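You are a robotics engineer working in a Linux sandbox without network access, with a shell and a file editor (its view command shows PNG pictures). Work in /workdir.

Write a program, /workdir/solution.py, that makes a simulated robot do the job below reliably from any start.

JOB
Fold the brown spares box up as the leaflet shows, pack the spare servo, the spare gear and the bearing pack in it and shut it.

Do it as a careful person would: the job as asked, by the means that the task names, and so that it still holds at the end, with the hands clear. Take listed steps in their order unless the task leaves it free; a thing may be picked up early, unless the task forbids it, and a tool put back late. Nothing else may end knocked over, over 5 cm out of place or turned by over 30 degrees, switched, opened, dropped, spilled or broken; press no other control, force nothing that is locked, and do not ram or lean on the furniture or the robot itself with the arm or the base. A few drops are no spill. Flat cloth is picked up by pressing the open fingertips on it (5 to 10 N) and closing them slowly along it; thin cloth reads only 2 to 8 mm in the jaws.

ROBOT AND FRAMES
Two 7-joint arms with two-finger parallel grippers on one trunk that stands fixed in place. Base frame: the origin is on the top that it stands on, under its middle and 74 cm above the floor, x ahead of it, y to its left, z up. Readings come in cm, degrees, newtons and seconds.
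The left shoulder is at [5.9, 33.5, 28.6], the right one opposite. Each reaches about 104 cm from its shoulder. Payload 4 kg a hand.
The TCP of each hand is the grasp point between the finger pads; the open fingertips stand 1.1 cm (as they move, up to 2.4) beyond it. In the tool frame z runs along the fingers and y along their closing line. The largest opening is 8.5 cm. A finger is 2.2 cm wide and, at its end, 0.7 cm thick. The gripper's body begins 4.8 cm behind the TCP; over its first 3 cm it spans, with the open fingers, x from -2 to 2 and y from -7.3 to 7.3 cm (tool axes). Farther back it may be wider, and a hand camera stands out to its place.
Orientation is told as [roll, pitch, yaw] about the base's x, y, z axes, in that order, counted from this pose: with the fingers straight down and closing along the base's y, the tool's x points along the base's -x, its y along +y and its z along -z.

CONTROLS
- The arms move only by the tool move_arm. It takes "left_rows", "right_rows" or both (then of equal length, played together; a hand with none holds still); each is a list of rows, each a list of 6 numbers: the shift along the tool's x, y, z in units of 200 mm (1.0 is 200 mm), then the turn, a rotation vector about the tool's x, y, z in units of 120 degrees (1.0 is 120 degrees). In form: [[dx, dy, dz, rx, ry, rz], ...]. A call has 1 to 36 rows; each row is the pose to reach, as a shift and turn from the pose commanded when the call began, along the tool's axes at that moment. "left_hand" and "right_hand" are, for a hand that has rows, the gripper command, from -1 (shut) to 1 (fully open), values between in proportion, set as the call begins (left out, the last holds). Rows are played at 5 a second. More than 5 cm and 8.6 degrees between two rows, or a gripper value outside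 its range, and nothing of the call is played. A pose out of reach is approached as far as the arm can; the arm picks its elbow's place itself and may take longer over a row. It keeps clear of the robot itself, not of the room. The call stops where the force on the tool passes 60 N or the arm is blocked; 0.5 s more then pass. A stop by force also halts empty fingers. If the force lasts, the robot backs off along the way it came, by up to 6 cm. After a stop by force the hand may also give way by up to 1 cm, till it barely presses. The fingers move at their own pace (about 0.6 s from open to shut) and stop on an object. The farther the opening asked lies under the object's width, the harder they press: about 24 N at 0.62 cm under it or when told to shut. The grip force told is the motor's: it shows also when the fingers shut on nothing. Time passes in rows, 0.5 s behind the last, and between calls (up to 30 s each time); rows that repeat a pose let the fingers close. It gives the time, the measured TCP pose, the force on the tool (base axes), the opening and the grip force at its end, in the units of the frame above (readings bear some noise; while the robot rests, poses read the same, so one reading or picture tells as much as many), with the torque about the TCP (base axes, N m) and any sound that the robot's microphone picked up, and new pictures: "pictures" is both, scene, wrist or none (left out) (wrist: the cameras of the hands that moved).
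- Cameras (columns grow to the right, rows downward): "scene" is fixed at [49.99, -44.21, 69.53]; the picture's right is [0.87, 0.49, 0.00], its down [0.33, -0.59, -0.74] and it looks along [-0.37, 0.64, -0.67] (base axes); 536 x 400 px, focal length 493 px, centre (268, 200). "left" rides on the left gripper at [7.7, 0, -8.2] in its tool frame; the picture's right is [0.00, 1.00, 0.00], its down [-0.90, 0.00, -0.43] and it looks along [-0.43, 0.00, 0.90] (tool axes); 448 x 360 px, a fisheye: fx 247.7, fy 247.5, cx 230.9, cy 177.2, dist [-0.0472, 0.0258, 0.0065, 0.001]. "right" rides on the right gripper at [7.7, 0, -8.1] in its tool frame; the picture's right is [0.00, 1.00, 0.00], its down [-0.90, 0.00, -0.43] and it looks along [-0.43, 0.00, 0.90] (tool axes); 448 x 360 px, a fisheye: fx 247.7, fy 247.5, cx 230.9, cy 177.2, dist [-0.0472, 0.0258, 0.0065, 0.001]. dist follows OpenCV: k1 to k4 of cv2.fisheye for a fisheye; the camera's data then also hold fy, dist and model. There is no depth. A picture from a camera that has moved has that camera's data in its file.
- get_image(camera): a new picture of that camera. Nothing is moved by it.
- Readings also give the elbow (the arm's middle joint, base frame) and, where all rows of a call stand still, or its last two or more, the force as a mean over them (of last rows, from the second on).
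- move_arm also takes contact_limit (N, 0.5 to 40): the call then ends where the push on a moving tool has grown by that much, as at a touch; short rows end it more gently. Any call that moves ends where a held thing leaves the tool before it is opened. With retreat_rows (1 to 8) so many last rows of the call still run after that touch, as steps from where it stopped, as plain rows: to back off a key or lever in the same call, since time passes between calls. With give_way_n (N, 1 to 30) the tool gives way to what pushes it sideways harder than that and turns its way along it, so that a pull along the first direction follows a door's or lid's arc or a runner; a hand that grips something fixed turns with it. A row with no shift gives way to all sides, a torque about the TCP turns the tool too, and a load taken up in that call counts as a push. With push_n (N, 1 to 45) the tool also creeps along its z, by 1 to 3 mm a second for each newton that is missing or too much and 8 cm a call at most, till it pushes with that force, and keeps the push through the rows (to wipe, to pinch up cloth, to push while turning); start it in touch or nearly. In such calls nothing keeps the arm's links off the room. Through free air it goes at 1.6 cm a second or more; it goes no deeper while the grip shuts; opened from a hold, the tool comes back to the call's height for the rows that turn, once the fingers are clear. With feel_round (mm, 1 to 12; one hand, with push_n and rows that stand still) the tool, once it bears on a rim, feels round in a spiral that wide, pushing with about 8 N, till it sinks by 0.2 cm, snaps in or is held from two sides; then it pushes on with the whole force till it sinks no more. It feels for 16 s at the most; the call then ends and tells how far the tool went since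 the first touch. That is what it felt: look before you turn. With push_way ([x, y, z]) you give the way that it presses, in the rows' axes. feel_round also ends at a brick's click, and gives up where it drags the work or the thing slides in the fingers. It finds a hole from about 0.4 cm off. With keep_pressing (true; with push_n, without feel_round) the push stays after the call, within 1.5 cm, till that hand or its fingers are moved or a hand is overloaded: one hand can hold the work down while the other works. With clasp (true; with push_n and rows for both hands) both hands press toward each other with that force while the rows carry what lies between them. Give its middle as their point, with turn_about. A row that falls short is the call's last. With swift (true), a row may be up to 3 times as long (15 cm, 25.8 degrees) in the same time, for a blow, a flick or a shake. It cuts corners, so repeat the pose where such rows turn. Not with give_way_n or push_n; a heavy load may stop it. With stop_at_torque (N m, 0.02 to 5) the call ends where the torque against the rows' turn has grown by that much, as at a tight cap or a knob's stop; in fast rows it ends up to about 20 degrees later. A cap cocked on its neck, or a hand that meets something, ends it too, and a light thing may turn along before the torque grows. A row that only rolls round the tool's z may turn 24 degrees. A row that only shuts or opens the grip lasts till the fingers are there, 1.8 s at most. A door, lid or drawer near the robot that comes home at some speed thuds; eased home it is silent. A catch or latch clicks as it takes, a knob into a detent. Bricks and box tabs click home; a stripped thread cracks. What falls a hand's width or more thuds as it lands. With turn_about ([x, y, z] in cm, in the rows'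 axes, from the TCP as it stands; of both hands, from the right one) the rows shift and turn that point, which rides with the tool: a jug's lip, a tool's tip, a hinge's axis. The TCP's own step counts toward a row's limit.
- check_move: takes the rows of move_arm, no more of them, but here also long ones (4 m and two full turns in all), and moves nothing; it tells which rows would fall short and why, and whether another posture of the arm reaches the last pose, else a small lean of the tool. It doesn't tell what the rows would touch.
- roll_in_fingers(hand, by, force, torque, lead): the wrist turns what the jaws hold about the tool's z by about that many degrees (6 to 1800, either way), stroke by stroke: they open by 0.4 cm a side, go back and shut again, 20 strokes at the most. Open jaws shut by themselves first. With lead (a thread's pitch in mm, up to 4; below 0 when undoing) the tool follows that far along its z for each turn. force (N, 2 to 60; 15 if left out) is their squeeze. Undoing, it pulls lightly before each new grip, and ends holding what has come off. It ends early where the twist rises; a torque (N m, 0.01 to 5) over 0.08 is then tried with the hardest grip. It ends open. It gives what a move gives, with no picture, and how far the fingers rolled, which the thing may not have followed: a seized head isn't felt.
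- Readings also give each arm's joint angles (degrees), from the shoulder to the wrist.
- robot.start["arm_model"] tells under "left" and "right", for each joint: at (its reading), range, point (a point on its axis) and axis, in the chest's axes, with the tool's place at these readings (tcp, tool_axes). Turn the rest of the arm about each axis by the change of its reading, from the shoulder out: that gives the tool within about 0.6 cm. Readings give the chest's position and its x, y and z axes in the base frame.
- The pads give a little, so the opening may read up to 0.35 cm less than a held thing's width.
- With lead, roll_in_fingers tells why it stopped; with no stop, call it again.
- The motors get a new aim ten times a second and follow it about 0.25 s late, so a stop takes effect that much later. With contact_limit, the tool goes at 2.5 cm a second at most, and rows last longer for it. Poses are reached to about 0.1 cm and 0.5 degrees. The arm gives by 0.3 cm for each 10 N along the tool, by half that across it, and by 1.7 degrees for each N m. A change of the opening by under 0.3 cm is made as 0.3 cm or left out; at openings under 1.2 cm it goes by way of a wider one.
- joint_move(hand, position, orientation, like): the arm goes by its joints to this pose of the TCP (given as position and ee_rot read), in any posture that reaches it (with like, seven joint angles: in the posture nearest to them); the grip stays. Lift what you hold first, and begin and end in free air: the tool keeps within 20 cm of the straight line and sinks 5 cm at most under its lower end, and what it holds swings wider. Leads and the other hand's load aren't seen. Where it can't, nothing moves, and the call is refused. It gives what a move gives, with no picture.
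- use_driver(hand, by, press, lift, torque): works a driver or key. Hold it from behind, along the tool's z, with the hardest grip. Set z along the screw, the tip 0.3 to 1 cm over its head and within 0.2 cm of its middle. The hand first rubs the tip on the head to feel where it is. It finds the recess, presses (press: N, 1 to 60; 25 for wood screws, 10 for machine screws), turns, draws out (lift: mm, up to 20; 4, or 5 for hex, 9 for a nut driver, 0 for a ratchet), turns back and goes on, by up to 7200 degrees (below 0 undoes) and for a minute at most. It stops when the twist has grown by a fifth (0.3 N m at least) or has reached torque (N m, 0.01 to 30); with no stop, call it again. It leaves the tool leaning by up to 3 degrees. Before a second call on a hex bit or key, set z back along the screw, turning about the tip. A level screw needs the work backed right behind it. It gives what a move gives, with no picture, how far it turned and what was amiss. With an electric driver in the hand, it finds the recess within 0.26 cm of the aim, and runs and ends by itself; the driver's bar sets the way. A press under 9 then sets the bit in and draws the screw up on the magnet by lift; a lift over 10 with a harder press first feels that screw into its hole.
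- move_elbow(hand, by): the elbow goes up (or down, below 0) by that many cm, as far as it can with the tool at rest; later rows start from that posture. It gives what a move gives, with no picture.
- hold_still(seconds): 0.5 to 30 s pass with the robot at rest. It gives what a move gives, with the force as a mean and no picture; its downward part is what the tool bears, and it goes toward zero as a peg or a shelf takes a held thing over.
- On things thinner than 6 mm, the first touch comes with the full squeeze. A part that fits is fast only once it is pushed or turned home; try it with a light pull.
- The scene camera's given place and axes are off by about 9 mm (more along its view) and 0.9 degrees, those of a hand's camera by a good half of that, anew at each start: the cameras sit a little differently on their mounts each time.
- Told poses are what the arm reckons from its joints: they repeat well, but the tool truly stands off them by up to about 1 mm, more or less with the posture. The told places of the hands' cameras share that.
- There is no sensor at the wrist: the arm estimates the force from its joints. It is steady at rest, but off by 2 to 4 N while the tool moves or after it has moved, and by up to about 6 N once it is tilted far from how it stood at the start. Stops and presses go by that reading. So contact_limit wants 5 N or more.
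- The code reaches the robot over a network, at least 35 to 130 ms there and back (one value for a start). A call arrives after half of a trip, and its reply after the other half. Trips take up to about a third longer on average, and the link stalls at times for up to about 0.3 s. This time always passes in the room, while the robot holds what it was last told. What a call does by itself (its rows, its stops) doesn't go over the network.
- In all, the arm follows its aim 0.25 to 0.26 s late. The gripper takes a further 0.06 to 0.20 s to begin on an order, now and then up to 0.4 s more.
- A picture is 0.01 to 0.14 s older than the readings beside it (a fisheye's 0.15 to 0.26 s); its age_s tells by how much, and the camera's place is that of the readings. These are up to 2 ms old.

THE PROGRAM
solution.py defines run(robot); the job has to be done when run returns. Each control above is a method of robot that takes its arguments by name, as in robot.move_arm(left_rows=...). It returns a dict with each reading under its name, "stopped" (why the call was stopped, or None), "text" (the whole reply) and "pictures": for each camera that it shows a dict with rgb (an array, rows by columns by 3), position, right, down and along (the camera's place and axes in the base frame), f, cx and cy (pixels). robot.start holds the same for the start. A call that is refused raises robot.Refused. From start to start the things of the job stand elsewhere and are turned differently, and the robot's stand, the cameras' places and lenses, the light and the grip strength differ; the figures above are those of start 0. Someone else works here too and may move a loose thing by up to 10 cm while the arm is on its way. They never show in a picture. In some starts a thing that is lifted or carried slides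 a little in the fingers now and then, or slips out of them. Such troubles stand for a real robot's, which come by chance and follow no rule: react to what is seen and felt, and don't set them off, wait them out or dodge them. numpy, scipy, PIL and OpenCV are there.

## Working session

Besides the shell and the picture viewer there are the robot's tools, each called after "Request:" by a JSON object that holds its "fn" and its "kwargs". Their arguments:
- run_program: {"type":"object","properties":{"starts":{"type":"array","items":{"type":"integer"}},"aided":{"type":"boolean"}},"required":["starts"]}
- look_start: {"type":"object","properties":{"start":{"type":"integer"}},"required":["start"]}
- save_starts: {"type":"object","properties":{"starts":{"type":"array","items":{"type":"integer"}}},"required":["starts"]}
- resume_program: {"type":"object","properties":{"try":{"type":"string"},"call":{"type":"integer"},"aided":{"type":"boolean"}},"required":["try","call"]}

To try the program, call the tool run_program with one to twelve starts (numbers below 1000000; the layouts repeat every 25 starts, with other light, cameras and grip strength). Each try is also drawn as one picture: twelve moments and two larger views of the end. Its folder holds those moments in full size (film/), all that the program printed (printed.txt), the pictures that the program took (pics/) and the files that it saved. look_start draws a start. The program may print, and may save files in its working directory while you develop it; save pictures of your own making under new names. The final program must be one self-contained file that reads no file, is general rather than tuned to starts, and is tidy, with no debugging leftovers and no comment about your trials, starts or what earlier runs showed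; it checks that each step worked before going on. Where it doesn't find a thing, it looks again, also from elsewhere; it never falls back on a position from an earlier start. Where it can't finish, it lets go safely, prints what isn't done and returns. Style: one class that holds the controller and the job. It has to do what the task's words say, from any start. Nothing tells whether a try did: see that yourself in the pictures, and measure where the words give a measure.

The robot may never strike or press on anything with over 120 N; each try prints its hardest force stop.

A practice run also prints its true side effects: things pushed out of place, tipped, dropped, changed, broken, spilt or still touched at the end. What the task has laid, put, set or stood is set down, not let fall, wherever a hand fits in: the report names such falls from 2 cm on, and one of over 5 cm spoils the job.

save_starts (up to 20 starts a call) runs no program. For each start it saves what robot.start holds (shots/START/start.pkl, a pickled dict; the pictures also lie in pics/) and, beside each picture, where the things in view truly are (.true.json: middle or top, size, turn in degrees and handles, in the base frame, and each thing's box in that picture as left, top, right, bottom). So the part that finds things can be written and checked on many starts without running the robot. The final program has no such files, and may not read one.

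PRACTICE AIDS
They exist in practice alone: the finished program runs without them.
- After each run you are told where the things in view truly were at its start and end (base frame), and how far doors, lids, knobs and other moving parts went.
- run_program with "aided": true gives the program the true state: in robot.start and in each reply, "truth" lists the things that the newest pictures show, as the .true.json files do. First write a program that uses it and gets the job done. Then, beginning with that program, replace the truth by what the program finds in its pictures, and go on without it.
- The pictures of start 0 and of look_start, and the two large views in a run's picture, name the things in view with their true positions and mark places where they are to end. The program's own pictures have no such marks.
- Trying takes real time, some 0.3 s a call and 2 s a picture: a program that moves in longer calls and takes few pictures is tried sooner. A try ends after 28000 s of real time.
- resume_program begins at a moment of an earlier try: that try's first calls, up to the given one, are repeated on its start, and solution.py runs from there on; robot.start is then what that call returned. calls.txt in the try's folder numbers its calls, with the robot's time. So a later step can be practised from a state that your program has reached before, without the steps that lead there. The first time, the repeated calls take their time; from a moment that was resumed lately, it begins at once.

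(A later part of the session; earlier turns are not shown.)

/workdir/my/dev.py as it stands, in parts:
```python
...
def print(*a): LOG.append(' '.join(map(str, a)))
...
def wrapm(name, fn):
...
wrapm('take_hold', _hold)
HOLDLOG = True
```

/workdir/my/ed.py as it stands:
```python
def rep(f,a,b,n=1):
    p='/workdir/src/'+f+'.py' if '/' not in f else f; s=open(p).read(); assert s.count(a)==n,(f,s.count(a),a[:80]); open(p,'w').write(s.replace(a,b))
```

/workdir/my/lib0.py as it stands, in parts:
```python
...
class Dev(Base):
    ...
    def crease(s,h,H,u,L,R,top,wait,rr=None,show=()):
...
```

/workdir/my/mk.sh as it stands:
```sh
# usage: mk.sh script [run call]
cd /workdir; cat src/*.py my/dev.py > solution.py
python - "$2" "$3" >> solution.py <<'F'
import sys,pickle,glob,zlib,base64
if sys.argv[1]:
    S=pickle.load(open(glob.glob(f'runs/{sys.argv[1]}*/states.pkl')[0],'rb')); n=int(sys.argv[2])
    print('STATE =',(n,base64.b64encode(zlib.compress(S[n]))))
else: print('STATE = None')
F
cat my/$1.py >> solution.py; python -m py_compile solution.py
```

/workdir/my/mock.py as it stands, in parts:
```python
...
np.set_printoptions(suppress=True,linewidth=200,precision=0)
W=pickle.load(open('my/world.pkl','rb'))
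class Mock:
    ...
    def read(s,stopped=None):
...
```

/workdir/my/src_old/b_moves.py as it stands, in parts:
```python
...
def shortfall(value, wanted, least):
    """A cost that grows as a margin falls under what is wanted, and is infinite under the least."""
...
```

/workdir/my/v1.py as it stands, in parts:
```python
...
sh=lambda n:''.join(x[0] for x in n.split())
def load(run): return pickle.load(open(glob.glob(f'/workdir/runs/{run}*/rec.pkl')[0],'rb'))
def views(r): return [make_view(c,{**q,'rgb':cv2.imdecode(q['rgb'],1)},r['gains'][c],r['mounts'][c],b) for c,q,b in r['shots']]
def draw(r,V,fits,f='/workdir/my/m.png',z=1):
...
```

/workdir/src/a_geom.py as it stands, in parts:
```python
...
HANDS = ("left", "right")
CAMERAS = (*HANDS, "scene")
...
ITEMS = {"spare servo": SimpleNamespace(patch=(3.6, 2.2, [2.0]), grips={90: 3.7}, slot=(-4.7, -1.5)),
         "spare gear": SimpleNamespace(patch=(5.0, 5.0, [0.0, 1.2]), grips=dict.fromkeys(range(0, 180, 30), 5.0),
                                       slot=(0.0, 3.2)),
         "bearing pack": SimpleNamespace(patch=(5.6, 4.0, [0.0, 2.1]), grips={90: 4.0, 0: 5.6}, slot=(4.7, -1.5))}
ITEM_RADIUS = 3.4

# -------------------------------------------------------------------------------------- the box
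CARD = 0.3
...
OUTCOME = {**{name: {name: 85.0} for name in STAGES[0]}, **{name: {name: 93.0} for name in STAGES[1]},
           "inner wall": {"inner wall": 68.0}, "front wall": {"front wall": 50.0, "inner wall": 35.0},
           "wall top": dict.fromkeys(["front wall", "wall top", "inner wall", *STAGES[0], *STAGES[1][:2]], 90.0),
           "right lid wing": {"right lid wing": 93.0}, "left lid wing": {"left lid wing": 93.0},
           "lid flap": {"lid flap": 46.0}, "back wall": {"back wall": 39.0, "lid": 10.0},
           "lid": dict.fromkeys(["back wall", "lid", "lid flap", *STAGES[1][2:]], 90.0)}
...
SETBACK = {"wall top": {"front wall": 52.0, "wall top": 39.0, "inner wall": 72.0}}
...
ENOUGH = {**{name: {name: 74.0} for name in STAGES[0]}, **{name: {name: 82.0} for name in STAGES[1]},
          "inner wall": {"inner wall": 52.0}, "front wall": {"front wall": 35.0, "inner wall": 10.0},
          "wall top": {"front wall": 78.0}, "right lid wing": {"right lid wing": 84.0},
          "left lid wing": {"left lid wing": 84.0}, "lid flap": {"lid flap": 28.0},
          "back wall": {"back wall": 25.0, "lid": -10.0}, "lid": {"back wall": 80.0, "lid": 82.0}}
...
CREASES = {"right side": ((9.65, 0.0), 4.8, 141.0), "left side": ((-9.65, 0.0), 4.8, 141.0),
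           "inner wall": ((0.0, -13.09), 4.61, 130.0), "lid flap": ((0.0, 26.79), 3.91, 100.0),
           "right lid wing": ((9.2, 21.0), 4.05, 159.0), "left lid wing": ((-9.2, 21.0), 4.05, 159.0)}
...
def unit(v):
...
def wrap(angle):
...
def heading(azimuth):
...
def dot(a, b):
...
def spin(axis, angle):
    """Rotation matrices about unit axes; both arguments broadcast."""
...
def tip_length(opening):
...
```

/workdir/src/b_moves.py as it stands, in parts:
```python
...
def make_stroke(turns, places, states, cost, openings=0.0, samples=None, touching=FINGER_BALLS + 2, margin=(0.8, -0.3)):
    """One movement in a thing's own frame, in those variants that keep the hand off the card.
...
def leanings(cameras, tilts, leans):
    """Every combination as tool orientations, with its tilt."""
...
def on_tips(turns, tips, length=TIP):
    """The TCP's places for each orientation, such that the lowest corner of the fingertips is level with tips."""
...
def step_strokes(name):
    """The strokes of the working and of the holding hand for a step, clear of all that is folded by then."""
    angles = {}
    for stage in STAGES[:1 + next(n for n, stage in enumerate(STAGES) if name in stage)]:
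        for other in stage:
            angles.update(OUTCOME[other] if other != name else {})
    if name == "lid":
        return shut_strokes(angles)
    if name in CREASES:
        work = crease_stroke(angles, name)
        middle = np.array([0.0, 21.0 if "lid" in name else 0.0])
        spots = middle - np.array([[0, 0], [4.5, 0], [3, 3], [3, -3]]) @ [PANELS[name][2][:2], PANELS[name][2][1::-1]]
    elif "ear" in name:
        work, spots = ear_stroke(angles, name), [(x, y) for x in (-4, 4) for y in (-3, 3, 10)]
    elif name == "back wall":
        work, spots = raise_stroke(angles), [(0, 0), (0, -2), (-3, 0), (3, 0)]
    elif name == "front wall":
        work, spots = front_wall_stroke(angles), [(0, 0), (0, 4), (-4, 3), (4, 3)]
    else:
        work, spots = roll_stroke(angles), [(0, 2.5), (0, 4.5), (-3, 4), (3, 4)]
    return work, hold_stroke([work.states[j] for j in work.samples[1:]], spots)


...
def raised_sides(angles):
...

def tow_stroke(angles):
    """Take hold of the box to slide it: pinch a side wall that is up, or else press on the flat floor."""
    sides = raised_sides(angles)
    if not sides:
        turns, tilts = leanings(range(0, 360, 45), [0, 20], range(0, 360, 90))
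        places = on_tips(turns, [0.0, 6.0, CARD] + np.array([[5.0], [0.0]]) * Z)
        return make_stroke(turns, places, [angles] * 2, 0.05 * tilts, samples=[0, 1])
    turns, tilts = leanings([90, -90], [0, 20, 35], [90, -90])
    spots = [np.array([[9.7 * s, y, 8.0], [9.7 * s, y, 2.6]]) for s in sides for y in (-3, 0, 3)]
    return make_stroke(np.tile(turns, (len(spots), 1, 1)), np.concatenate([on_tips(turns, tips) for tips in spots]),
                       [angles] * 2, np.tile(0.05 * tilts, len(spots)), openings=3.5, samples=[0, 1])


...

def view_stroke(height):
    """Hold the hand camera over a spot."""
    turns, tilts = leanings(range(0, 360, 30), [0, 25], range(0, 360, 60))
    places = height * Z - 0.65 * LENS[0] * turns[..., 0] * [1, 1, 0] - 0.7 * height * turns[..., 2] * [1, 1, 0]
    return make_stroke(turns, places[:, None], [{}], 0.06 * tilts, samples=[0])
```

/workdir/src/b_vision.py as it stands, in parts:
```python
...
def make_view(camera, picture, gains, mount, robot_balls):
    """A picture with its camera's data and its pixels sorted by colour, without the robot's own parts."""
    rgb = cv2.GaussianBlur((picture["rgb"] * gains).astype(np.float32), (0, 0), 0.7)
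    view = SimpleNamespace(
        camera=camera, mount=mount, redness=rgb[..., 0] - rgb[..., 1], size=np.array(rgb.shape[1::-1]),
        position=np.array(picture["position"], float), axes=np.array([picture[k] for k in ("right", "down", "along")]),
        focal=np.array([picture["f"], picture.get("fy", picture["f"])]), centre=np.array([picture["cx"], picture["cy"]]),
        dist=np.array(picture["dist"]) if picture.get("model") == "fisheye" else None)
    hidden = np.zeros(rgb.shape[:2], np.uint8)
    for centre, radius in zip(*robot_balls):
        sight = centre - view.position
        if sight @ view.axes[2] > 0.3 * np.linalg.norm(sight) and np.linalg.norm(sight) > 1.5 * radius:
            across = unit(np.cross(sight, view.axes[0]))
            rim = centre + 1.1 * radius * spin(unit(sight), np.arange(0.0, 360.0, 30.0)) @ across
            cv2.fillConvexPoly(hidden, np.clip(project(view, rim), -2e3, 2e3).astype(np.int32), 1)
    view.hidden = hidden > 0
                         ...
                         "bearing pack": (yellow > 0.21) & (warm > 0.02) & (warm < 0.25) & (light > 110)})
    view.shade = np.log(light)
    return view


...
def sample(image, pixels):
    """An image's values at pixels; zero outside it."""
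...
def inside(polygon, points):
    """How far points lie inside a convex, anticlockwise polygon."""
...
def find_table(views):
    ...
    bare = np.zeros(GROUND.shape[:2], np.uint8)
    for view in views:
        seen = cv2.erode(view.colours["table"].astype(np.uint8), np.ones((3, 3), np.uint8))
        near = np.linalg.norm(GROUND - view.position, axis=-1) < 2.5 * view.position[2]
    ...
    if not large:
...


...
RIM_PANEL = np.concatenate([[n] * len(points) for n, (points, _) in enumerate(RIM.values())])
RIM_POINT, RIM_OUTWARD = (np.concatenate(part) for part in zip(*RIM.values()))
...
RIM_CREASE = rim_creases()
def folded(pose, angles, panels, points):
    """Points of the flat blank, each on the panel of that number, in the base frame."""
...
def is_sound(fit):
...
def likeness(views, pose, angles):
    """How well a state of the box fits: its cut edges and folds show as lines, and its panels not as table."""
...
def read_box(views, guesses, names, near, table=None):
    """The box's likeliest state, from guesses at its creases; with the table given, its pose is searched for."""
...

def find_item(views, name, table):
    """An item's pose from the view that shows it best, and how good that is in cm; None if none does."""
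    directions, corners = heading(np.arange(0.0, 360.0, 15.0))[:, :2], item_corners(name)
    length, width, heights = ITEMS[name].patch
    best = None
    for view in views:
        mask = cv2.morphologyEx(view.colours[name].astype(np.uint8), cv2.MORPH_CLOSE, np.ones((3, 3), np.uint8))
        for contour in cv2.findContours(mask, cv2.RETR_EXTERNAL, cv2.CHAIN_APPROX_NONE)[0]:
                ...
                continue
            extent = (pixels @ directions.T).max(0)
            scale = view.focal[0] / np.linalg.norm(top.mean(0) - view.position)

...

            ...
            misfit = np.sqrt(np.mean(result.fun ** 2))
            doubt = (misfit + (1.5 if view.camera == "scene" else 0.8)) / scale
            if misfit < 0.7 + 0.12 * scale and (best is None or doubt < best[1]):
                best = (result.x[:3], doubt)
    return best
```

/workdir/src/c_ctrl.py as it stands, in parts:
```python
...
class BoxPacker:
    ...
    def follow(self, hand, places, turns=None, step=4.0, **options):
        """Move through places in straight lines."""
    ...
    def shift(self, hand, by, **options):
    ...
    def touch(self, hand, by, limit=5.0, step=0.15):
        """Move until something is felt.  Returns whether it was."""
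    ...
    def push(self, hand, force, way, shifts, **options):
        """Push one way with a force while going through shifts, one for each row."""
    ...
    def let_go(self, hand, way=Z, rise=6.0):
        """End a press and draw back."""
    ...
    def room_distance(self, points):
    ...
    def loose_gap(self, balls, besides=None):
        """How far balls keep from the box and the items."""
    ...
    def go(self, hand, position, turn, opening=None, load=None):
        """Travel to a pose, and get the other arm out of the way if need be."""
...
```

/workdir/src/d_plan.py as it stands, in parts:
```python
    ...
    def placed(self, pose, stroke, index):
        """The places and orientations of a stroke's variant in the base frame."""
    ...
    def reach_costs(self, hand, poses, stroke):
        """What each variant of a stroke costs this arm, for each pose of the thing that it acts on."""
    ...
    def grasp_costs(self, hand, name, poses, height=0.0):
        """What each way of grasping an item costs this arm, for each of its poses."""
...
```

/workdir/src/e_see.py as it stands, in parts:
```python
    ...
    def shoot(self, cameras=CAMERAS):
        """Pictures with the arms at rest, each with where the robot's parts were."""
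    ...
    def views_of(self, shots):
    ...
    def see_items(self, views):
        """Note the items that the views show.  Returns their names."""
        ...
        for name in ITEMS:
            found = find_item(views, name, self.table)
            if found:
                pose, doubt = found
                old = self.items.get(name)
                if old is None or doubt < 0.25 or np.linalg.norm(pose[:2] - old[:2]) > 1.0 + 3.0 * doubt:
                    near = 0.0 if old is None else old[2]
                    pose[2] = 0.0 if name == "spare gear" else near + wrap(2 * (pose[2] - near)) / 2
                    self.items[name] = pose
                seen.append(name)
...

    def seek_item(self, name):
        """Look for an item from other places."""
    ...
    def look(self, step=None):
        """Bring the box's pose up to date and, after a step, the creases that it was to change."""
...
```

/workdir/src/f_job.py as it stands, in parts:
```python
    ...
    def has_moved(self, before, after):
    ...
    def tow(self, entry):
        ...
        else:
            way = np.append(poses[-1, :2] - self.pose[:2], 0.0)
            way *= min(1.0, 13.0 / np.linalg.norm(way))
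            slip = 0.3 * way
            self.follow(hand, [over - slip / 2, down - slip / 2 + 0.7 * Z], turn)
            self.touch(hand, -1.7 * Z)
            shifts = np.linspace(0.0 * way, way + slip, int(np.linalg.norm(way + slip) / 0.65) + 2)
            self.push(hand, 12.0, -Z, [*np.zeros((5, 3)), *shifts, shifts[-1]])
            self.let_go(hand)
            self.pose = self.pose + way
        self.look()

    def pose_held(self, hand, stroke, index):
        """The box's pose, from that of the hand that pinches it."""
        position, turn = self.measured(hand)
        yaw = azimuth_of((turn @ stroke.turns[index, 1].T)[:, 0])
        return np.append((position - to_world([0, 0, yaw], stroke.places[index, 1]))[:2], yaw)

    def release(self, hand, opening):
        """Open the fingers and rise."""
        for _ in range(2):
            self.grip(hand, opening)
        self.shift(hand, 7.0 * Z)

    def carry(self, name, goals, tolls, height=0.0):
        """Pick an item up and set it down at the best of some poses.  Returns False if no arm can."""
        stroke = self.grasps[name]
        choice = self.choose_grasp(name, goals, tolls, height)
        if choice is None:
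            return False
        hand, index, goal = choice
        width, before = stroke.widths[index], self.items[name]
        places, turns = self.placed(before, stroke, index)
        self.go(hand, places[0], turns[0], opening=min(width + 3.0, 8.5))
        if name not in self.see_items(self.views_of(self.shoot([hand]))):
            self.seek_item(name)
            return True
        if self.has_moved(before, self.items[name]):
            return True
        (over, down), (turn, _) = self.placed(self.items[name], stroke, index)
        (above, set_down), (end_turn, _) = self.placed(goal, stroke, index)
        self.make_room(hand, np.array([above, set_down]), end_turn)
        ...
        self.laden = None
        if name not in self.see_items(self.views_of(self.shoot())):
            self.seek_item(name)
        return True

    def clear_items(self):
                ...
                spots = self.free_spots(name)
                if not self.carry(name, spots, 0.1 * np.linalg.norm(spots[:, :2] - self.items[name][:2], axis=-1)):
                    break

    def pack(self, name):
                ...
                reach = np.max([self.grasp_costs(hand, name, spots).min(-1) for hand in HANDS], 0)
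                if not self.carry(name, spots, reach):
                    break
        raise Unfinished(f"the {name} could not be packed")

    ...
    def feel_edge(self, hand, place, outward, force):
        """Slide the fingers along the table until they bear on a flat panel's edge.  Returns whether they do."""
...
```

```bash
cd /workdir && cat > my/p1.py <<'E'
exec(open('/workdir/my/ed.py').read())
s=open('src/b_moves.py').read()
a=s.index('def tow_stroke('); b=s.index('def view_stroke(')
s=s[:a]+'''def drag_stroke(spot):
    """Press the shut fingers on a spot of a thing, to drag it."""
    turns, tilts = leanings(range(0, 360, 45), [0, 20, 35], range(0, 360, 45))
    places = on_tips(turns, spot + np.array([[5.0], [0.0]]) * Z)
    return make_stroke(turns, places, [{}] * 2, 0.003 * tilts ** 2, samples=[0, 1])


def tow_stroke(angles):
    """Take hold of the box to slide it: pinch a side wall that is up, or else press on the flat floor."""
    sides = raised_sides(angles)
    if not sides:
        return drag_stroke([0.0, 6.0, CARD])
    turns, tilts = leanings([90, -90], [0, 20, 35], [90, -90])
    spots = [np.array([[9.7 * s, y, 8.0], [9.7 * s, y, 2.6]]) for s in sides for y in (-3, 0, 3)]
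    return make_stroke(np.tile(turns, (len(spots), 1, 1)), np.concatenate([on_tips(turns, tips) for tips in spots]),
                       [angles] * 2, np.tile(0.05 * tilts, len(spots)), openings=3.5, samples=[0, 1])


def grasp_stroke(name):
    """Come down on an item with the jaws about level, in the item's own frame; `widths` are the jaws' on it."""
    turns, places, cost, widths = [], [], [], []
    for azimuth, width in ITEMS[name].grips.items():
        cameras = [azimuth + 90, azimuth - 90]
        level, tilts = leanings(cameras, [0, 15, 28, 40], cameras)
        for slant in (0.0,) if name == "spare gear" else (0.0, -12.0, 12.0):
            height = 0.35 + width / 2 * np.sin(np.radians(abs(slant)))
            turns.append(spin(heading(cameras[0]), slant) @ level)
            places.append(on_tips(turns[-1], np.array([[7.5], [height]]) * Z, tip_length(width)))
            cost.append(0.003 * tilts ** 2 + 0.03 * slant ** 2 + 0.5 * width - 1.5)
            widths += [width] * len(level)
    stroke = make_stroke(np.concatenate(turns), np.concatenate(places), [{}] * 2, np.concatenate(cost),
                         openings=max(widths) + JAW_ROOM, samples=[0, 1])
    stroke.widths = np.array(widths)
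    return stroke


'''+s[b:]
open('src/b_moves.py','w').write(s)
rep('a_geom','ITEM_RADIUS = 3.4\n','ITEM_RADIUS, ITEM_HEIGHT = 3.4, 2.0\nJAW_ROOM = 2.5                              # how much wider than an item the jaws come down on it\n')
rep('f_job','opening=min(width + 3.0, 8.5))','opening=width + JAW_ROOM)')
rep('f_job','''            way = np.append(poses[-1, :2] - self.pose[:2], 0.0)
            way *= min(1.0, 13.0 / np.linalg.norm(way))
            slip = 0.3 * way
            self.follow(hand, [over - slip / 2, down - slip / 2 + 0.7 * Z], turn)
            self.touch(hand, -1.7 * Z)
            shifts = np.linspace(0.0 * way, way + slip, int(np.linalg.norm(way + slip) / 0.65) + 2)
            self.push(hand, 12.0, -Z, [*np.zeros((5, 3)), *shifts, shifts[-1]])
            self.let_go(hand)
            self.pose = self.pose + way
        self.look()
''','''            way = np.append(poses[-1, :2] - self.pose[:2], 0.0)
            way *= min(1.0, 13.0 / np.linalg.norm(way))
            slip = 0.3 * way
            self.follow(hand, [over - slip / 2], turn)
            self.drag(hand, down - slip / 2, way + slip, 12.0)
            self.pose = self.pose + way
        self.look()

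    def drag(self, hand, place, way, force):
        """Press on a thing and slide it along the table."""
        self.follow(hand, [place + 0.7 * Z])
        self.touch(hand, -1.7 * Z)
        shifts = np.linspace(0.0 * way, way, int(np.linalg.norm(way) / 0.65) + 2)
        self.push(hand, force, -Z, [*np.zeros((5, 3)), *shifts, way])
        self.let_go(hand)

    def nudge(self, name):
        """Drag an item that no arm can grasp to where one can.  Returns False if that cannot be done either."""
        stroke, start = drag_stroke([0.0, 0.0, ITEM_HEIGHT]), self.items[name]
        goals = start + np.concatenate([length * heading(np.arange(0.0, 360.0, 30.0)) for length in (4.0, 8.0)])
        paths = np.linspace(start, goals, 5, axis=1)
        centres = paths[:, 1:] * [1, 1, 0] + ITEM_HEIGHT * Z
        room = np.minimum(self.room_distance(centres), inside(self.table, centres)).min(-1) - ITEM_RADIUS
        room = np.minimum(room, self.loose_gap((centres, np.array([ITEM_RADIUS])), besides=name))
        tolls = np.min([self.grasp_costs(hand, name, goals).min(-1) for hand in HANDS], 0) + shortfall(room, 3.0, -1.0)
        costs = np.array([[self.reach_costs(hand, path, stroke).max(0) for path in paths] for hand in HANDS]) + tolls[:, None]
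        if costs.min() == np.inf:
            return False
        hand, goal, index = np.unravel_index(np.argmin(costs), costs.shape)
        if self.hover(name, HANDS[hand], stroke, index, 0.0):
            (over, down), (turn, _) = self.placed(self.items[name], stroke, index)
            self.follow(HANDS[hand], [over], turn)
            self.drag(HANDS[hand], down, goals[goal] - start, 7.0)
            self.find_again(name)
        return True

    def find_again(self, name, cameras=CAMERAS):
        """Bring an item's pose up to date.  Returns whether the arms could stay where they are for that."""
        seen = name in self.see_items(self.views_of(self.shoot(cameras)))
        if not seen:
            self.seek_item(name)
        return seen

    def hover(self, name, hand, stroke, index, opening):
        """Take a hand over an item and look at it closely.  Returns whether it lies where it was thought to."""
        before = self.items[name]
        places, turns = self.placed(before, stroke, index)
        self.go(hand, places[0], turns[0], opening=opening)
        return self.find_again(name, [hand]) and not self.has_moved(before, self.items[name])
''')
rep('f_job','''        if choice is None:
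            return False
        hand, index, goal = choice
        width, before = stroke.widths[index], self.items[name]
        places, turns = self.placed(before, stroke, index)
        self.go(hand, places[0], turns[0], opening=width + JAW_ROOM)
        if name not in self.see_items(self.views_of(self.shoot([hand]))):
            self.seek_item(name)
            return True
        if self.has_moved(before, self.items[name]):
            return True
''','''        if choice is None:
            return False
        hand, index, goal = choice
        width = stroke.widths[index]
        if not self.hover(name, hand, stroke, index, width + JAW_ROOM):
            return True
''')
rep('f_job','''        if name not in self.see_items(self.views_of(self.shoot())):
            self.seek_item(name)
        return True
''','''        self.find_again(name)
        return True
''')
rep('f_job','''                if not self.carry(name, spots, 0.1 * np.linalg.norm(spots[:, :2] - self.items[name][:2], axis=-1)):
                    break
''','''                tolls = 0.1 * np.linalg.norm(spots[:, :2] - self.items[name][:2], axis=-1)
                if not (self.carry(name, spots, tolls) or self.nudge(name)):
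                    break
''')
rep('f_job','''                if not self.carry(name, spots, reach):
                    break
''','''                if not (self.carry(name, spots, reach) or self.nudge(name)):
                    self.seek_item(name)
''')
rep('f_job','''        if name in CREASES:
            if not self.feel_edge(hand, places[1], outward, 14.0 + 2.0 * attempt):
                self.shift(hand, 2.0 * outward + 0.5 * Z)
                return
            places =''','''        flat = name in CREASES and self.angles.get(name, 0.0) < 12.0
        if flat and self.feel_edge(hand, places[1], outward, 14.0 + 2.0 * attempt):
            places =''')
rep('b_vision','''    view.shade = np.log(light)
''','''    # Card and robot in deep shade take on the items' hues, but not as vividly.
    view.vivid = {"spare servo": (light > 185) & (warm < -0.012), "spare gear": warm > 0.25, "bearing pack": yellow > 0.245}
    view.shade = np.log(light)
''')
rep('b_vision','''def find_item(views, name, table):
    """An item's pose from the view that shows it best, and how good that is in cm; None if none does."""''','''def sightings(views, name, table):
    """The poses in which the views show an item, each with how good it is in cm."""''')
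rep('b_vision','''    best = None
    for view in views:
        mask = cv2.morphologyEx(view.colours[name]''','''    for view in views:
        mask = cv2.morphologyEx(view.colours[name]''')
rep('b_vision','''            extent = (pixels @ directions.T).max(0)
''','''            blob = (cv2.drawContours(np.zeros_like(mask), [contour], 0, 1, -1) > 0) & view.colours[name]
            if view.vivid[name][blob].mean() < 0.35:
                continue
            extent = (pixels @ directions.T).max(0)
''')
rep('b_vision','''            doubt = (misfit + (1.5 if view.camera == "scene" else 0.8)) / scale
            if misfit < 0.7 + 0.12 * scale and (best is None or doubt < best[1]):
                best = (result.x[:3], doubt)
    return best''','''            if misfit < 0.7 + 0.12 * scale:
                yield result.x[:3], (misfit + (1.5 if view.camera == "scene" else 0.8)) / scale''')
rep('e_see','''            found = find_item(views, name, self.table)
            if found:
                pose, doubt = found
                old = self.items.get(name)
''','''            found, old = list(sightings(views, name, self.table)), self.items.get(name)
            near = [(pose, doubt) for pose, doubt in found if old is not None and np.linalg.norm(pose[:2] - old[:2]) < 12.0]
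            if found:
                pose, doubt = min(near or found, key=lambda sighting: sighting[1])
''')
rep('e_see','''                    near = 0.0 if old is None else old[2]
                    pose[2] = 0.0 if name == "spare gear" else near + wrap(2 * (pose[2] - near)) / 2
''','''                    yaw = 0.0 if old is None else old[2]
                    pose[2] = 0.0 if name == "spare gear" else yaw + wrap(2 * (pose[2] - yaw)) / 2
''')
E
python my/p1.py; sed -n 110,378p src/b_vision.py
```

```text
    corners = cv2.boxPoints(cv2.minAreaRect(GROUND[np.isin(labels, large)][:, :2].astype(np.float32))).astype(float)
    return corners if inside(corners, corners.mean(0)) > 0 else corners[::-1]


def over_table(view, table):
    """The pixels that would show the table if nothing stood on it."""
    return inside(table, unproject(view, np.stack(np.meshgrid(*map(np.arange, view.size)), -1), 0.0)) > 1.0


def search(views, evidence, points, weights, allowed, yaws):
    """Slide a set of weighted points over the table.  Returns poses that the evidence favours, best first."""
    rows, columns = np.nonzero(allowed)
    low, high = np.array([rows.min(), columns.min()]), np.array([rows.max(), columns.max()]) + 1
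    reach = int(np.linalg.norm(points[:, :2], axis=1).max()) + 2
    ground = GROUND[0, 0] + np.stack(np.meshgrid(*[np.arange(a - reach, b + reach) for a, b in zip(low, high)], [0.0],
                                                 indexing="ij"), -1)[:, :, 0]
    levels = np.round(points[:, 2])
    maps = {}
    for z in np.unique(levels):
        votes = np.array([sample(image, project(view, ground + z * Z)) for view, image in zip(views, evidence)])
        maps[z] = votes.sum(0) / ((np.abs(votes) > 0.2).sum(0, dtype=np.float32) + 0.5)
    barred = np.where(allowed[low[0]:high[0], low[1]:high[1]], 0.0, -np.inf).astype(np.float32)
    peaks = []
    for yaw in yaws:
        score = barred.copy()
        for (i, j), z, weight in zip(np.round(points @ spin(Z, yaw).T)[:, :2].astype(int) + reach, levels, weights):
            score += np.float32(weight) * maps[z][i:i + score.shape[0], j:j + score.shape[1]]
        cell = np.unravel_index(np.argmax(score), score.shape)
        peaks.append((score[cell], np.array([*GROUND[tuple(low + cell)][:2], yaw])))
    poses = []
    for _, pose in sorted(peaks, key=lambda peak: -peak[0]):
        if all(abs(wrap(pose[2] - other[2])) > 20 for other in poses):
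            poses.append(pose)
    return poses


def find_walls(views, table):
    """The table's sides that run along a white wall: a point and the inward normal of each."""
    walls = []
    for a, b in zip(table, np.roll(table, -1, 0)):
        inward = np.cross(Z, unit(np.append(b - a, 0.0)))
        points = np.linspace([*a, 0.0], [*b, 0.0], 30) - 4.0 * inward + np.array([1.0, 4.0, 7.0])[:, None, None] * Z
        white, seen = 0.0, 1.0
        for view in (view for view in views if view.camera in HANDS):
            pixels = project(view, points)
            white += sample(view.colours["paper"] & ~view.colours["card"], pixels).sum()
            seen += sample(~view.hidden, pixels).sum()
        if white > 0.45 * seen:
            walls.append((np.append(a, 0.0), inward))
    return walls


def find_leaflet(views, table, walls):
    """The easel's pose, with its back to a wall: its face must show paper, and the table must show round it."""
    face = [(x, EASEL_SLOPE * z - 9.65, z) for x in np.linspace(-20, 20, 9) for z in (1, 4, 10, 18, 25)]
    beside = [(x, EASEL_SLOPE * z - 9.65, z) for x in (-22.5, 22.5) for z in (1, 4, 10, 18)]
    before = [(x, -11.0, 0) for x in np.linspace(-20, 20, 9)]
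    evidence = []
    for view in views:
        white = (view.colours["paper"] & ~view.colours["card"]).astype(np.uint8)
        printed = cv2.morphologyEx(white, cv2.MORPH_CLOSE, np.ones((25, 25), np.uint8)) & view.colours["card"]
        evidence.append((white | printed) * (0.5 + 0.5 * over_table(view, table)) - view.colours["table"] * 4.0)
    weights = [1.0] * len(face) + [-0.25] * len(beside + before)
    yaws = [yaw for yaw in range(-180, 180, 2) if not walls or any(heading(yaw - 90.0) @ inward > 0.75 for _, inward in walls)]
    return search(views, evidence, np.array(face + beside + before), weights, inside(table, GROUND) > 8, yaws)[0]


def outline_points(spacing):
    """Points round every panel of the flat blank: name -> (points, outward directions)."""
    found = {}
    for name, (_, _, _, outline) in PANELS.items():
        corners = np.array([[x, y, 0.0] for x, y in outline])
        sense = np.sign(cv2.contourArea(corners[:, :2].astype(np.float32), oriented=True))
        points, outward = [], []
        for a, b in zip(corners, np.roll(corners, -1, 0)):
            length = np.linalg.norm(b - a)
            for t in np.linspace(0.5, length - 0.5, int(length / spacing) + 1) / length if length > 1.5 else ():
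                points.append(a + t * (b - a)), outward.append(sense * np.cross(unit(b - a), Z))
        found[name] = (np.array(points), np.array(outward))
    return found


RIM = outline_points(0.8)
RIM_PANEL = np.concatenate([[n] * len(points) for n, (points, _) in enumerate(RIM.values())])
RIM_POINT, RIM_OUTWARD = (np.concatenate(part) for part in zip(*RIM.values()))


def rim_creases():
    """For each point of the rim, the number of the panel whose crease it lies on, or -1 on a cut edge."""
    found = np.full(len(RIM_POINT), -1)
    for n, (_, crease, outward, outline) in list(enumerate(PANELS.values()))[1:]:
        along = (RIM_POINT[:, :2] > np.min(outline, 0) - 0.1) & (RIM_POINT[:, :2] < np.max(outline, 0) + 0.1)
        found[along.all(1) & (np.abs((RIM_POINT - [*crease, 0.0]) @ outward) < 0.2)] = n
    return found


RIM_CREASE = rim_creases()


def folded(pose, angles, panels, points):
    """Points of the flat blank, each on the panel of that number, in the base frame."""
    rotations, shifts = (np.array(part) for part in zip(*fold(angles).values()))
    return to_world(pose, np.einsum("nij,...nj->...ni", rotations[panels], points) + shifts[panels])


def box_rim(angles):
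    """Points round all the panels, in the box frame."""
    return folded((0, 0, 0), angles, RIM_PANEL[::3], RIM_POINT[::3])


def search_box(views, table, angles, near=None):
    """The box's likeliest poses, anywhere on the table or within some way of a pose."""
    within, beyond = (folded((0, 0, 0), angles, RIM_PANEL, RIM_POINT + step * RIM_OUTWARD)[::2] for step in (-0.7, 1.5))
    beyond = beyond[(beyond[:, 2] < 1.0) & (cdist(beyond[:, :2], within[:, :2]).min(1) > 2.0)]
    beyond = beyond[(np.abs(beyond[:, 0]) > 10.0) | (np.abs(beyond[:, 1]) > 8.0)]
    evidence = [(view.colours["card"] & over_table(view, table)) - 1.5 * view.colours["table"] for view in views]
    allowed, yaws = inside(table, GROUND) > 2, np.arange(-180.0, 180.0, 4.0)
    if near is not None:
        allowed &= np.linalg.norm(GROUND[..., :2] - near[:2], axis=-1) < 16
        yaws = near[2] + np.arange(-45.0, 46.0, 3.0)
    return search(views, evidence, np.concatenate([within, beyond]), [1.0] * len(within) + [-1.0] * len(beyond), allowed, yaws)


def silhouette(view, pose, angles):
    """The box's edges that this view shows against the background: panels, flat points, pixels, normals."""
    faces = np.array([0.0, CARD])[:, None, None] * Z
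    edge, within, ahead = (project(view, folded(pose, angles, RIM_PANEL, RIM_POINT + step + faces))
                           for step in (0.0, -0.3 * RIM_OUTWARD, 0.1 * np.cross(Z, RIM_OUTWARD)))
    normals = unit((ahead - edge)[0, :, ::-1] * [1, -1])
    normals *= np.sign(((edge - within)[0] * normals).sum(-1))[:, None]
    upper = ((edge[1] - edge[0]) * normals).sum(-1) > 0
    pixels = np.where(upper[:, None], edge[1], edge[0])
    mask = np.zeros(view.size[::-1], np.uint8)
    for n, (_, _, _, outline) in enumerate(PANELS.values()):
        corners = np.array([[x, y, CARD / 2] for x, y in outline])
        loop = np.linspace(corners, np.roll(corners, -1, 0), 6, axis=1).reshape(-1, 3)
        loop = project(view, folded(pose, angles, np.full(len(loop), n), loop))
        cv2.fillPoly(mask, [np.round(np.clip(loop, -2e3, 2e3) * 8).astype(np.int32)], 1, shift=3)
    covered = sample(mask, pixels + np.array([2.0, 3.5, 5.0])[:, None, None] * normals).max(0) > 0.5
    keep = ~covered & (pixels > 4).all(-1) & (pixels < view.size - 5).all(-1)
    return RIM_PANEL[keep], (RIM_POINT + upper[:, None] * CARD * Z)[keep], pixels[keep], normals[keep]


def match_edges(view, pose, angles, reach):
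    """Look along each silhouette normal, within reach cm, for the step from card to table.

    Returns the edges for which one was found, with the pixels found, and how many edges are
    at odds with the picture: they have the table on both sides or nowhere near.
    """
    panels, points, pixels, normals = silhouette(view, pose, angles)
    scale = view.focal[0] / np.linalg.norm(folded(pose, angles, panels, points) - view.position, axis=-1)
    span = np.maximum(reach * scale, 2.0)
    steps = np.arange(-np.ceil(span.max(initial=2.0)) - 4, np.ceil(span.max(initial=2.0)) + 4.1, 0.5)
    line = pixels[:, None] + steps[:, None] * normals[:, None]
    redness, card, table = (sample(image, line) for image in (view.redness, view.colours["card"], view.colours["table"]))
    slope = np.roll(redness, 2, 1) - np.roll(redness, -2, 1)
    valid = (np.roll(card, 6, 1) > 0.5) & (np.roll(table, -6, 1) > 0.5) & (np.abs(steps) <= span[:, None])
    valid &= (slope >= np.roll(slope, 1, 1)) & (slope >= np.roll(slope, -1, 1)) & (slope > 6)
    at = np.argmin(np.where(valid, np.abs(steps), 1e3), axis=1)
    found, rows = valid.any(1), np.arange(len(at))
    before, peak, after = (slope[rows, (at + k) % len(steps)] for k in (-1, 0, 1))
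    offset = steps[at] + 0.25 * (before - after) / np.minimum(before - 2 * peak + after, -1e-6)
    middle = len(steps) // 2
    missing = ~found & (table[:, middle - 8:middle - 3].min(1) > 0.5)
    return (panels[found], points[found], (pixels + offset[:, None] * normals)[found], normals[found]), panels[missing]


def fit_box(views, pose, angles, free, reaches=(1.5, 0.8, 0.4, 0.3), tune=False):
    """Fit the box's pose and its free creases (name -> how far each may be off) to the views' edges.

    With tune, the errors of the cameras' mounts are fitted too, and left in the views.
    """
    cameras = sorted({view.camera for view in views}) if tune else []
    start = np.concatenate([pose, [angles.get(name, 0.0) for name in free], np.zeros(6 * len(cameras))])
    leeway = np.concatenate([[5.0, 5.0, 15.0], list(free.values()), *(MOUNT_ERROR[camera] for camera in cameras)])

    def unpack(values):
        for view in views if tune else ():
            view.mount = values[3 + len(free):].reshape(-1, 6)[cameras.index(view.camera)]
        return values[:3], {**angles, **dict(zip(free, values[3:]))}

    def errors(values):
        state = unpack(values)
        edges = [((project(view, folded(*state, panels, points)) - pixels) * normals).sum(-1)
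                 for view, ((panels, points, pixels, normals), _) in zip(views, matches)]
        return np.concatenate([*edges, 2.0 * (values - start) / leeway])

    values = start
    for reach in reaches:
        matches = [match_edges(view, *unpack(values), reach) for view in views]
        result = least_squares(errors, values, loss="soft_l1", f_scale=max(0.7, 3.0 * reach), x_scale=leeway, max_nfev=8)
        values = result.x
    pose, angles = unpack(values)
    doubt = 2.0 * np.sqrt(np.diag(np.linalg.inv(result.jac.T @ result.jac)))
    found = np.bincount(np.concatenate([edges[0] for edges, _ in matches]), minlength=len(PANELS))
    missing = np.bincount(np.concatenate([panels for _, panels in matches]), minlength=len(PANELS))
    return SimpleNamespace(pose=pose, angles=angles, found=dict(zip(PANELS, found)), missing=dict(zip(PANELS, missing)),
                           doubt=dict(zip(["x", "y", "yaw", *free], doubt)), error=np.median(np.abs(result.fun)))


def merit(fit):
    return sum(fit.found.values()) - 2 * sum(fit.missing.values())


def is_sound(fit):
    found, missing = sum(fit.found.values()), sum(fit.missing.values())
    return found > 60 and missing < 0.15 * found and max(fit.doubt["x"], fit.doubt["y"]) < 0.3


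def locate_box(views, table, angles, near=None):
    """Search for the box, and fit the likeliest of its poses."""
    fits = (fit_box(views, pose, angles, {}, reaches=(1.5, 0.8)) for pose in search_box(views, table, angles, near)[:3])
    return fit_box(views, max(fits, key=merit).pose, angles, {})


def in_sight(view, pose, angles, points):
    """Whether no panel stands between the camera and each point."""
    eye, local = to_local(pose, view.position), to_local(pose, points)
    clear = np.ones(len(points), bool)
    for name, (rot, shift) in fold(angles).items():
        a, b = ((place - shift) @ rot - CARD / 2 * Z for place in (local, eye))
        hit = (a + (b - a) * (a[:, 2] / (a[:, 2] - b[2]))[:, None])[:, :2]
        within = (hit > np.min(PANELS[name][3], 0)) & (hit < np.max(PANELS[name][3], 0))
        clear &= ~(within.all(1) & (a[:, 2] * np.sign(b[2]) < -0.1))
    return clear


def likeness(views, pose, angles):
    """How well a state of the box fits: its cut edges and folds show as lines, and its panels not as table."""
    marked = np.array([angles.get(name, 0.0) > 30 for name in PANELS] + [True])[RIM_CREASE]
    edge, ahead, within = (folded(pose, angles, RIM_PANEL, RIM_POINT + CARD / 2 * Z + step)
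                           for step in (0.0, 0.1 * np.cross(Z, RIM_OUTWARD), -0.6 * RIM_OUTWARD))
    score = 0.0
    for view in views:
        pixels = project(view, edge)
        normals = unit((project(view, ahead) - pixels)[:, ::-1] * [1, -1])
        span = 0.5 + CARD * view.focal[0] / np.linalg.norm(edge - view.position, axis=-1)
        line = pixels + np.linspace(-1, 1, 9)[:, None, None] * span[:, None] * normals
        seen = marked & (sample(~view.hidden, line).min(0) > 0.9) & in_sight(view, pose, angles, edge)
        contrast = np.minimum(np.ptp(sample(view.shade, line), axis=0) / 0.2, 1.0)
        score += 2.0 * (seen * (contrast - 0.6) - sample(view.colours["table"], project(view, within))).sum()
    return score


def read_creases(views, pose, guess, names):
    """Turn the named creases one by one to where they fit best; unseen ones stay as guessed."""
    angles, trials = dict(guess), np.arange(-6.0, 125.0, 2.0)
    for name in names + names[:-1]:
        scores = np.array([likeness(views, pose, {**angles, name: a}) for a in trials])
        scores -= 0.25 * np.minimum(np.abs(trials - guess.get(name, 0.0)), 30.0)
        angles[name] = float(trials[np.argmax(np.convolve(scores - scores.min(), [1, 2, 3, 2, 1], "same"))])
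    return angles


def read_box(views, guesses, names, near, table=None):
    """The box's likeliest state, from guesses at its creases; with the table given, its pose is searched for."""
    fits = []
    for guess in guesses:
        pose = near if table is None else locate_box(views, table, guess, near).pose
        for _ in range(4):
            fit = fit_box(views, pose, guess, {})
            if np.abs(fit.pose - pose) @ [1.0, 1.0, 0.2] < 0.6:
                break
            pose = fit.pose
        if names:
            fit = fit_box(views, fit.pose, read_creases(views, fit.pose, guess, names), dict.fromkeys(names, 3.0))
        fits.append(fit)
    return max(fits, key=lambda fit: likeness(views, fit.pose, fit.angles) + 8.0 * (fit is fits[0]))
```

```bash
cd /workdir && cat > my/p1.py <<'E'
exec(open('/workdir/my/ed.py').read())
rep('f_job','''        stroke, start = drag_stroke([0.0, 0.0, ITEM_HEIGHT]), self.items[name]
''','''        stroke, start = drag_stroke([0.0, 0.0, ITEM_HEIGHT]), self.items[name]
        if min(self.grasp_costs(hand, name, start[None]).min() for hand in HANDS) < np.inf:
            return False
''')
E
python my/p1.py; cat > my/v9.py <<'E'
exec(open('/workdir/my/v1.py').read().split("if __name__")[0])
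r=[r for r in load(sys.argv[1]) if r['n']==int(sys.argv[2])][0]; V=views(r); pose,A=r['prior']; step=r['step']; names=list(ENOUGH[step]); name=names[0]
T={**A,**r['truth'][1]}
f=read_box(V,[{**A,**OUTCOME[step]},A],names,pose); print(f.pose,r['truth'][0],{k:(round(f.angles[k]),T.get(k)) for k in names})
for v in V: print(v.camera,[round(likeness([v],f.pose,{**f.angles,name:a})-likeness([v],f.pose,{**f.angles,name:0})) for a in range(0,121,6)])
draw(r,V,[(f.pose,f.angles)])
E
python my/v9.py 076_start14 688
```

```text
[ 27.2  28.  -58.4] [ 27.3  27.9 -58. ] {'left lid wing': (56, 93.8)}
left [0, 1, 3, 5, 14, 27, 59, 70, 88, 115, 112, 105, 103, 104, 104, 102, 98, 98, 99, 100, 101]
right [0, 0, 0, 0, 0, 0, 0, 0, 0, 0, 0, 0, 0, 0, 0, 0, 0, 0, 0, 0, 0]
scene [0, 1, 2, 5, 7, 12, 14, 14, 14, 15, 14, 15, 15, 15, 15, 15, 15, 15, 14, 13, 13]
```

View /workdir/my/m.png

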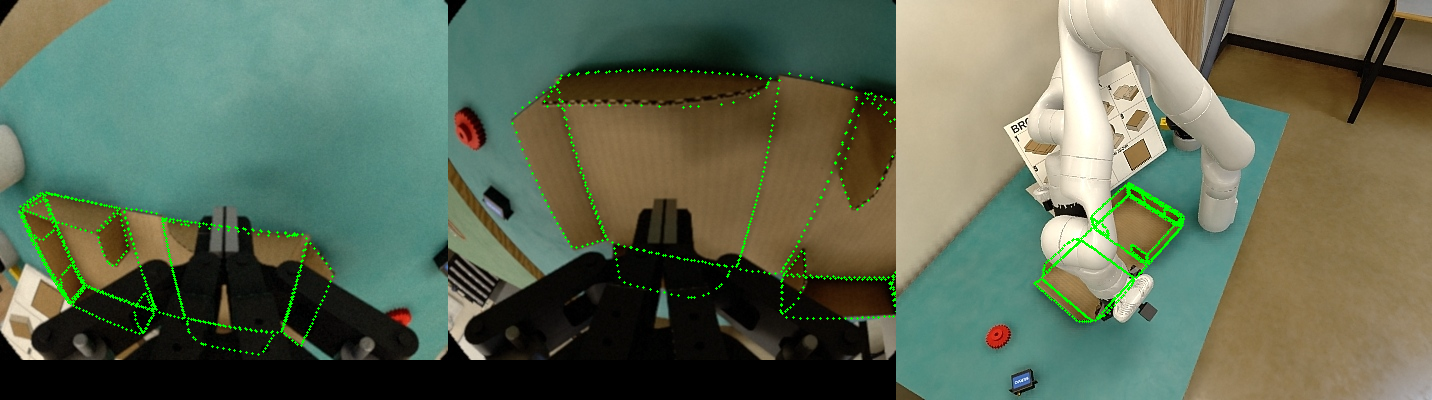

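```bash
cd /workdir && cat > my/v10.py <<'E'
exec(open('/workdir/my/v1.py').read().split("if __name__")[0])
n=0
for run in sys.argv[1:]:
  for r in load(run):
    if not r['step']: continue
    V=views(r); pose,A=r['prior']; step=r['step']; names=list(ENOUGH[step]); T=r['truth'][1]; n+=1
    f=read_box(V,[{**A,**c[step]} for c in (OUTCOME,SETBACK) if step in c]+[A],names,pose)
    e={sh(k):(round(f.angles[k]),round(T[k])) for k in names if k in T and abs(f.angles[k]-T[k])>5}
    if e: print(run,r['n'],step,e,is_sound(f))
print(n)
E
R="076_start2 076_start3 076_start5 076_start14 067_start0 067_start1 067_start4"
python my/v10.py $R > my/before.txt &
sleep 3; cat > my/p1.py <<'E'
exec(open('/workdir/my/ed.py').read())
rep('b_vision','''    edge, ahead, within = (folded(pose, angles, RIM_PANEL, RIM_POINT + CARD / 2 * Z + step)
                           for step in (0.0, 0.1 * np.cross(Z, RIM_OUTWARD), -0.6 * RIM_OUTWARD))
''','''    edge, ahead, within, above = (folded(pose, angles, RIM_PANEL, RIM_POINT + CARD / 2 * Z + step)
                                  for step in (0.0, 0.1 * np.cross(Z, RIM_OUTWARD), -0.6 * RIM_OUTWARD, Z))
''')
rep('b_vision','''        score += 2.0 * (seen * (contrast - 0.6) - sample(''','''        # The edge of a panel that is seen edge-on shares its line with the crease.
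        facing = np.where(RIM_CREASE < 0, np.abs(dot(above - edge, unit(edge - view.position))), 1.0)
        score += 2.0 * (seen * np.minimum(contrast - 0.6, 1.5 * facing) - sample(''')
E
python my/p1.py; python my/v10.py $R > my/after.txt; wait; cat my/before.txt; echo; cat my/after.txt
```

```text
076_start2 281 right front ear {'rfe': (98, 92)} True
076_start2 412 inner wall {'iw': (71, 65)} True
076_start2 440 front wall {'fw': (42, 48), 'iw': (46, 32)} True
076_start2 662 back wall {'l': (-3, 4)} True
076_start3 333 inner wall {'iw': (72, 6)} True
076_start3 361 front wall {'iw': (34, 4)} True
076_start3 585 back wall {'bw': (31, 40), 'l': (11, 0)} True
076_start5 444 inner wall {'iw': (74, 63)} True
076_start5 472 front wall {'iw': (35, 28)} True
076_start5 518 wall top {'fw': (84, 89)} True
076_start14 688 left lid wing {'llw': (56, 94)} True

076_start2 281 right front ear {'rfe': (98, 92)} True
076_start2 412 inner wall {'iw': (71, 65)} True
076_start2 440 front wall {'fw': (42, 48), 'iw': (46, 32)} True
076_start2 662 back wall {'l': (-3, 4)} True
076_start3 333 inner wall {'iw': (72, 6)} True
076_start3 361 front wall {'iw': (34, 4)} True
076_start3 585 back wall {'bw': (31, 40), 'l': (11, 0)} True
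076_start5 444 inner wall {'iw': (74, 63)} True
076_start5 472 front wall {'iw': (35, 28)} True
076_start5 518 wall top {'fw': (84, 89)} True
076_start14 688 left lid wing {'llw': (84, 94)} TrueTraceback (most recent call last):
  File "/workdir/my/v10.py", line 5, in <module>
    if not r['step']: continue
           ~^^^^^^^^
KeyError: 'step'
Traceback (most recent call last):
  File "/workdir/my/v10.py", line 5, in <module>
    if not r['step']: continue
           ~^^^^^^^^
KeyError: 'step'
```

```bash
cd /workdir && sed -i 's/lid wing": 84.0}/lid wing": 80.0}/g' src/a_geom.py && sed -i 's/^HOLDLOG = True/HOLDLOG = False/' my/dev.py && sed -i 's/W=pickle/ITEM_OK=1; W=pickle/' my/mock.py && cat >> my/dev.py <<'E'
def _nudge(old, s, name):
    p = s.items[name]; r = old(s, name); t = s.robot.T.get(name)
    print('  NOTE nudge', s.robot.n, name, p.round(), '->', s.items[name], r, t and (t['centre'], t['tilt'])); return r
wrapm('nudge', _nudge)
def _seek(old, s, name):
    print('  NOTE seek', s.robot.n, name); old(s, name)
wrapm('seek_item', _seek)
E
sh my/mk.sh jv
```

```text
(no output)
```

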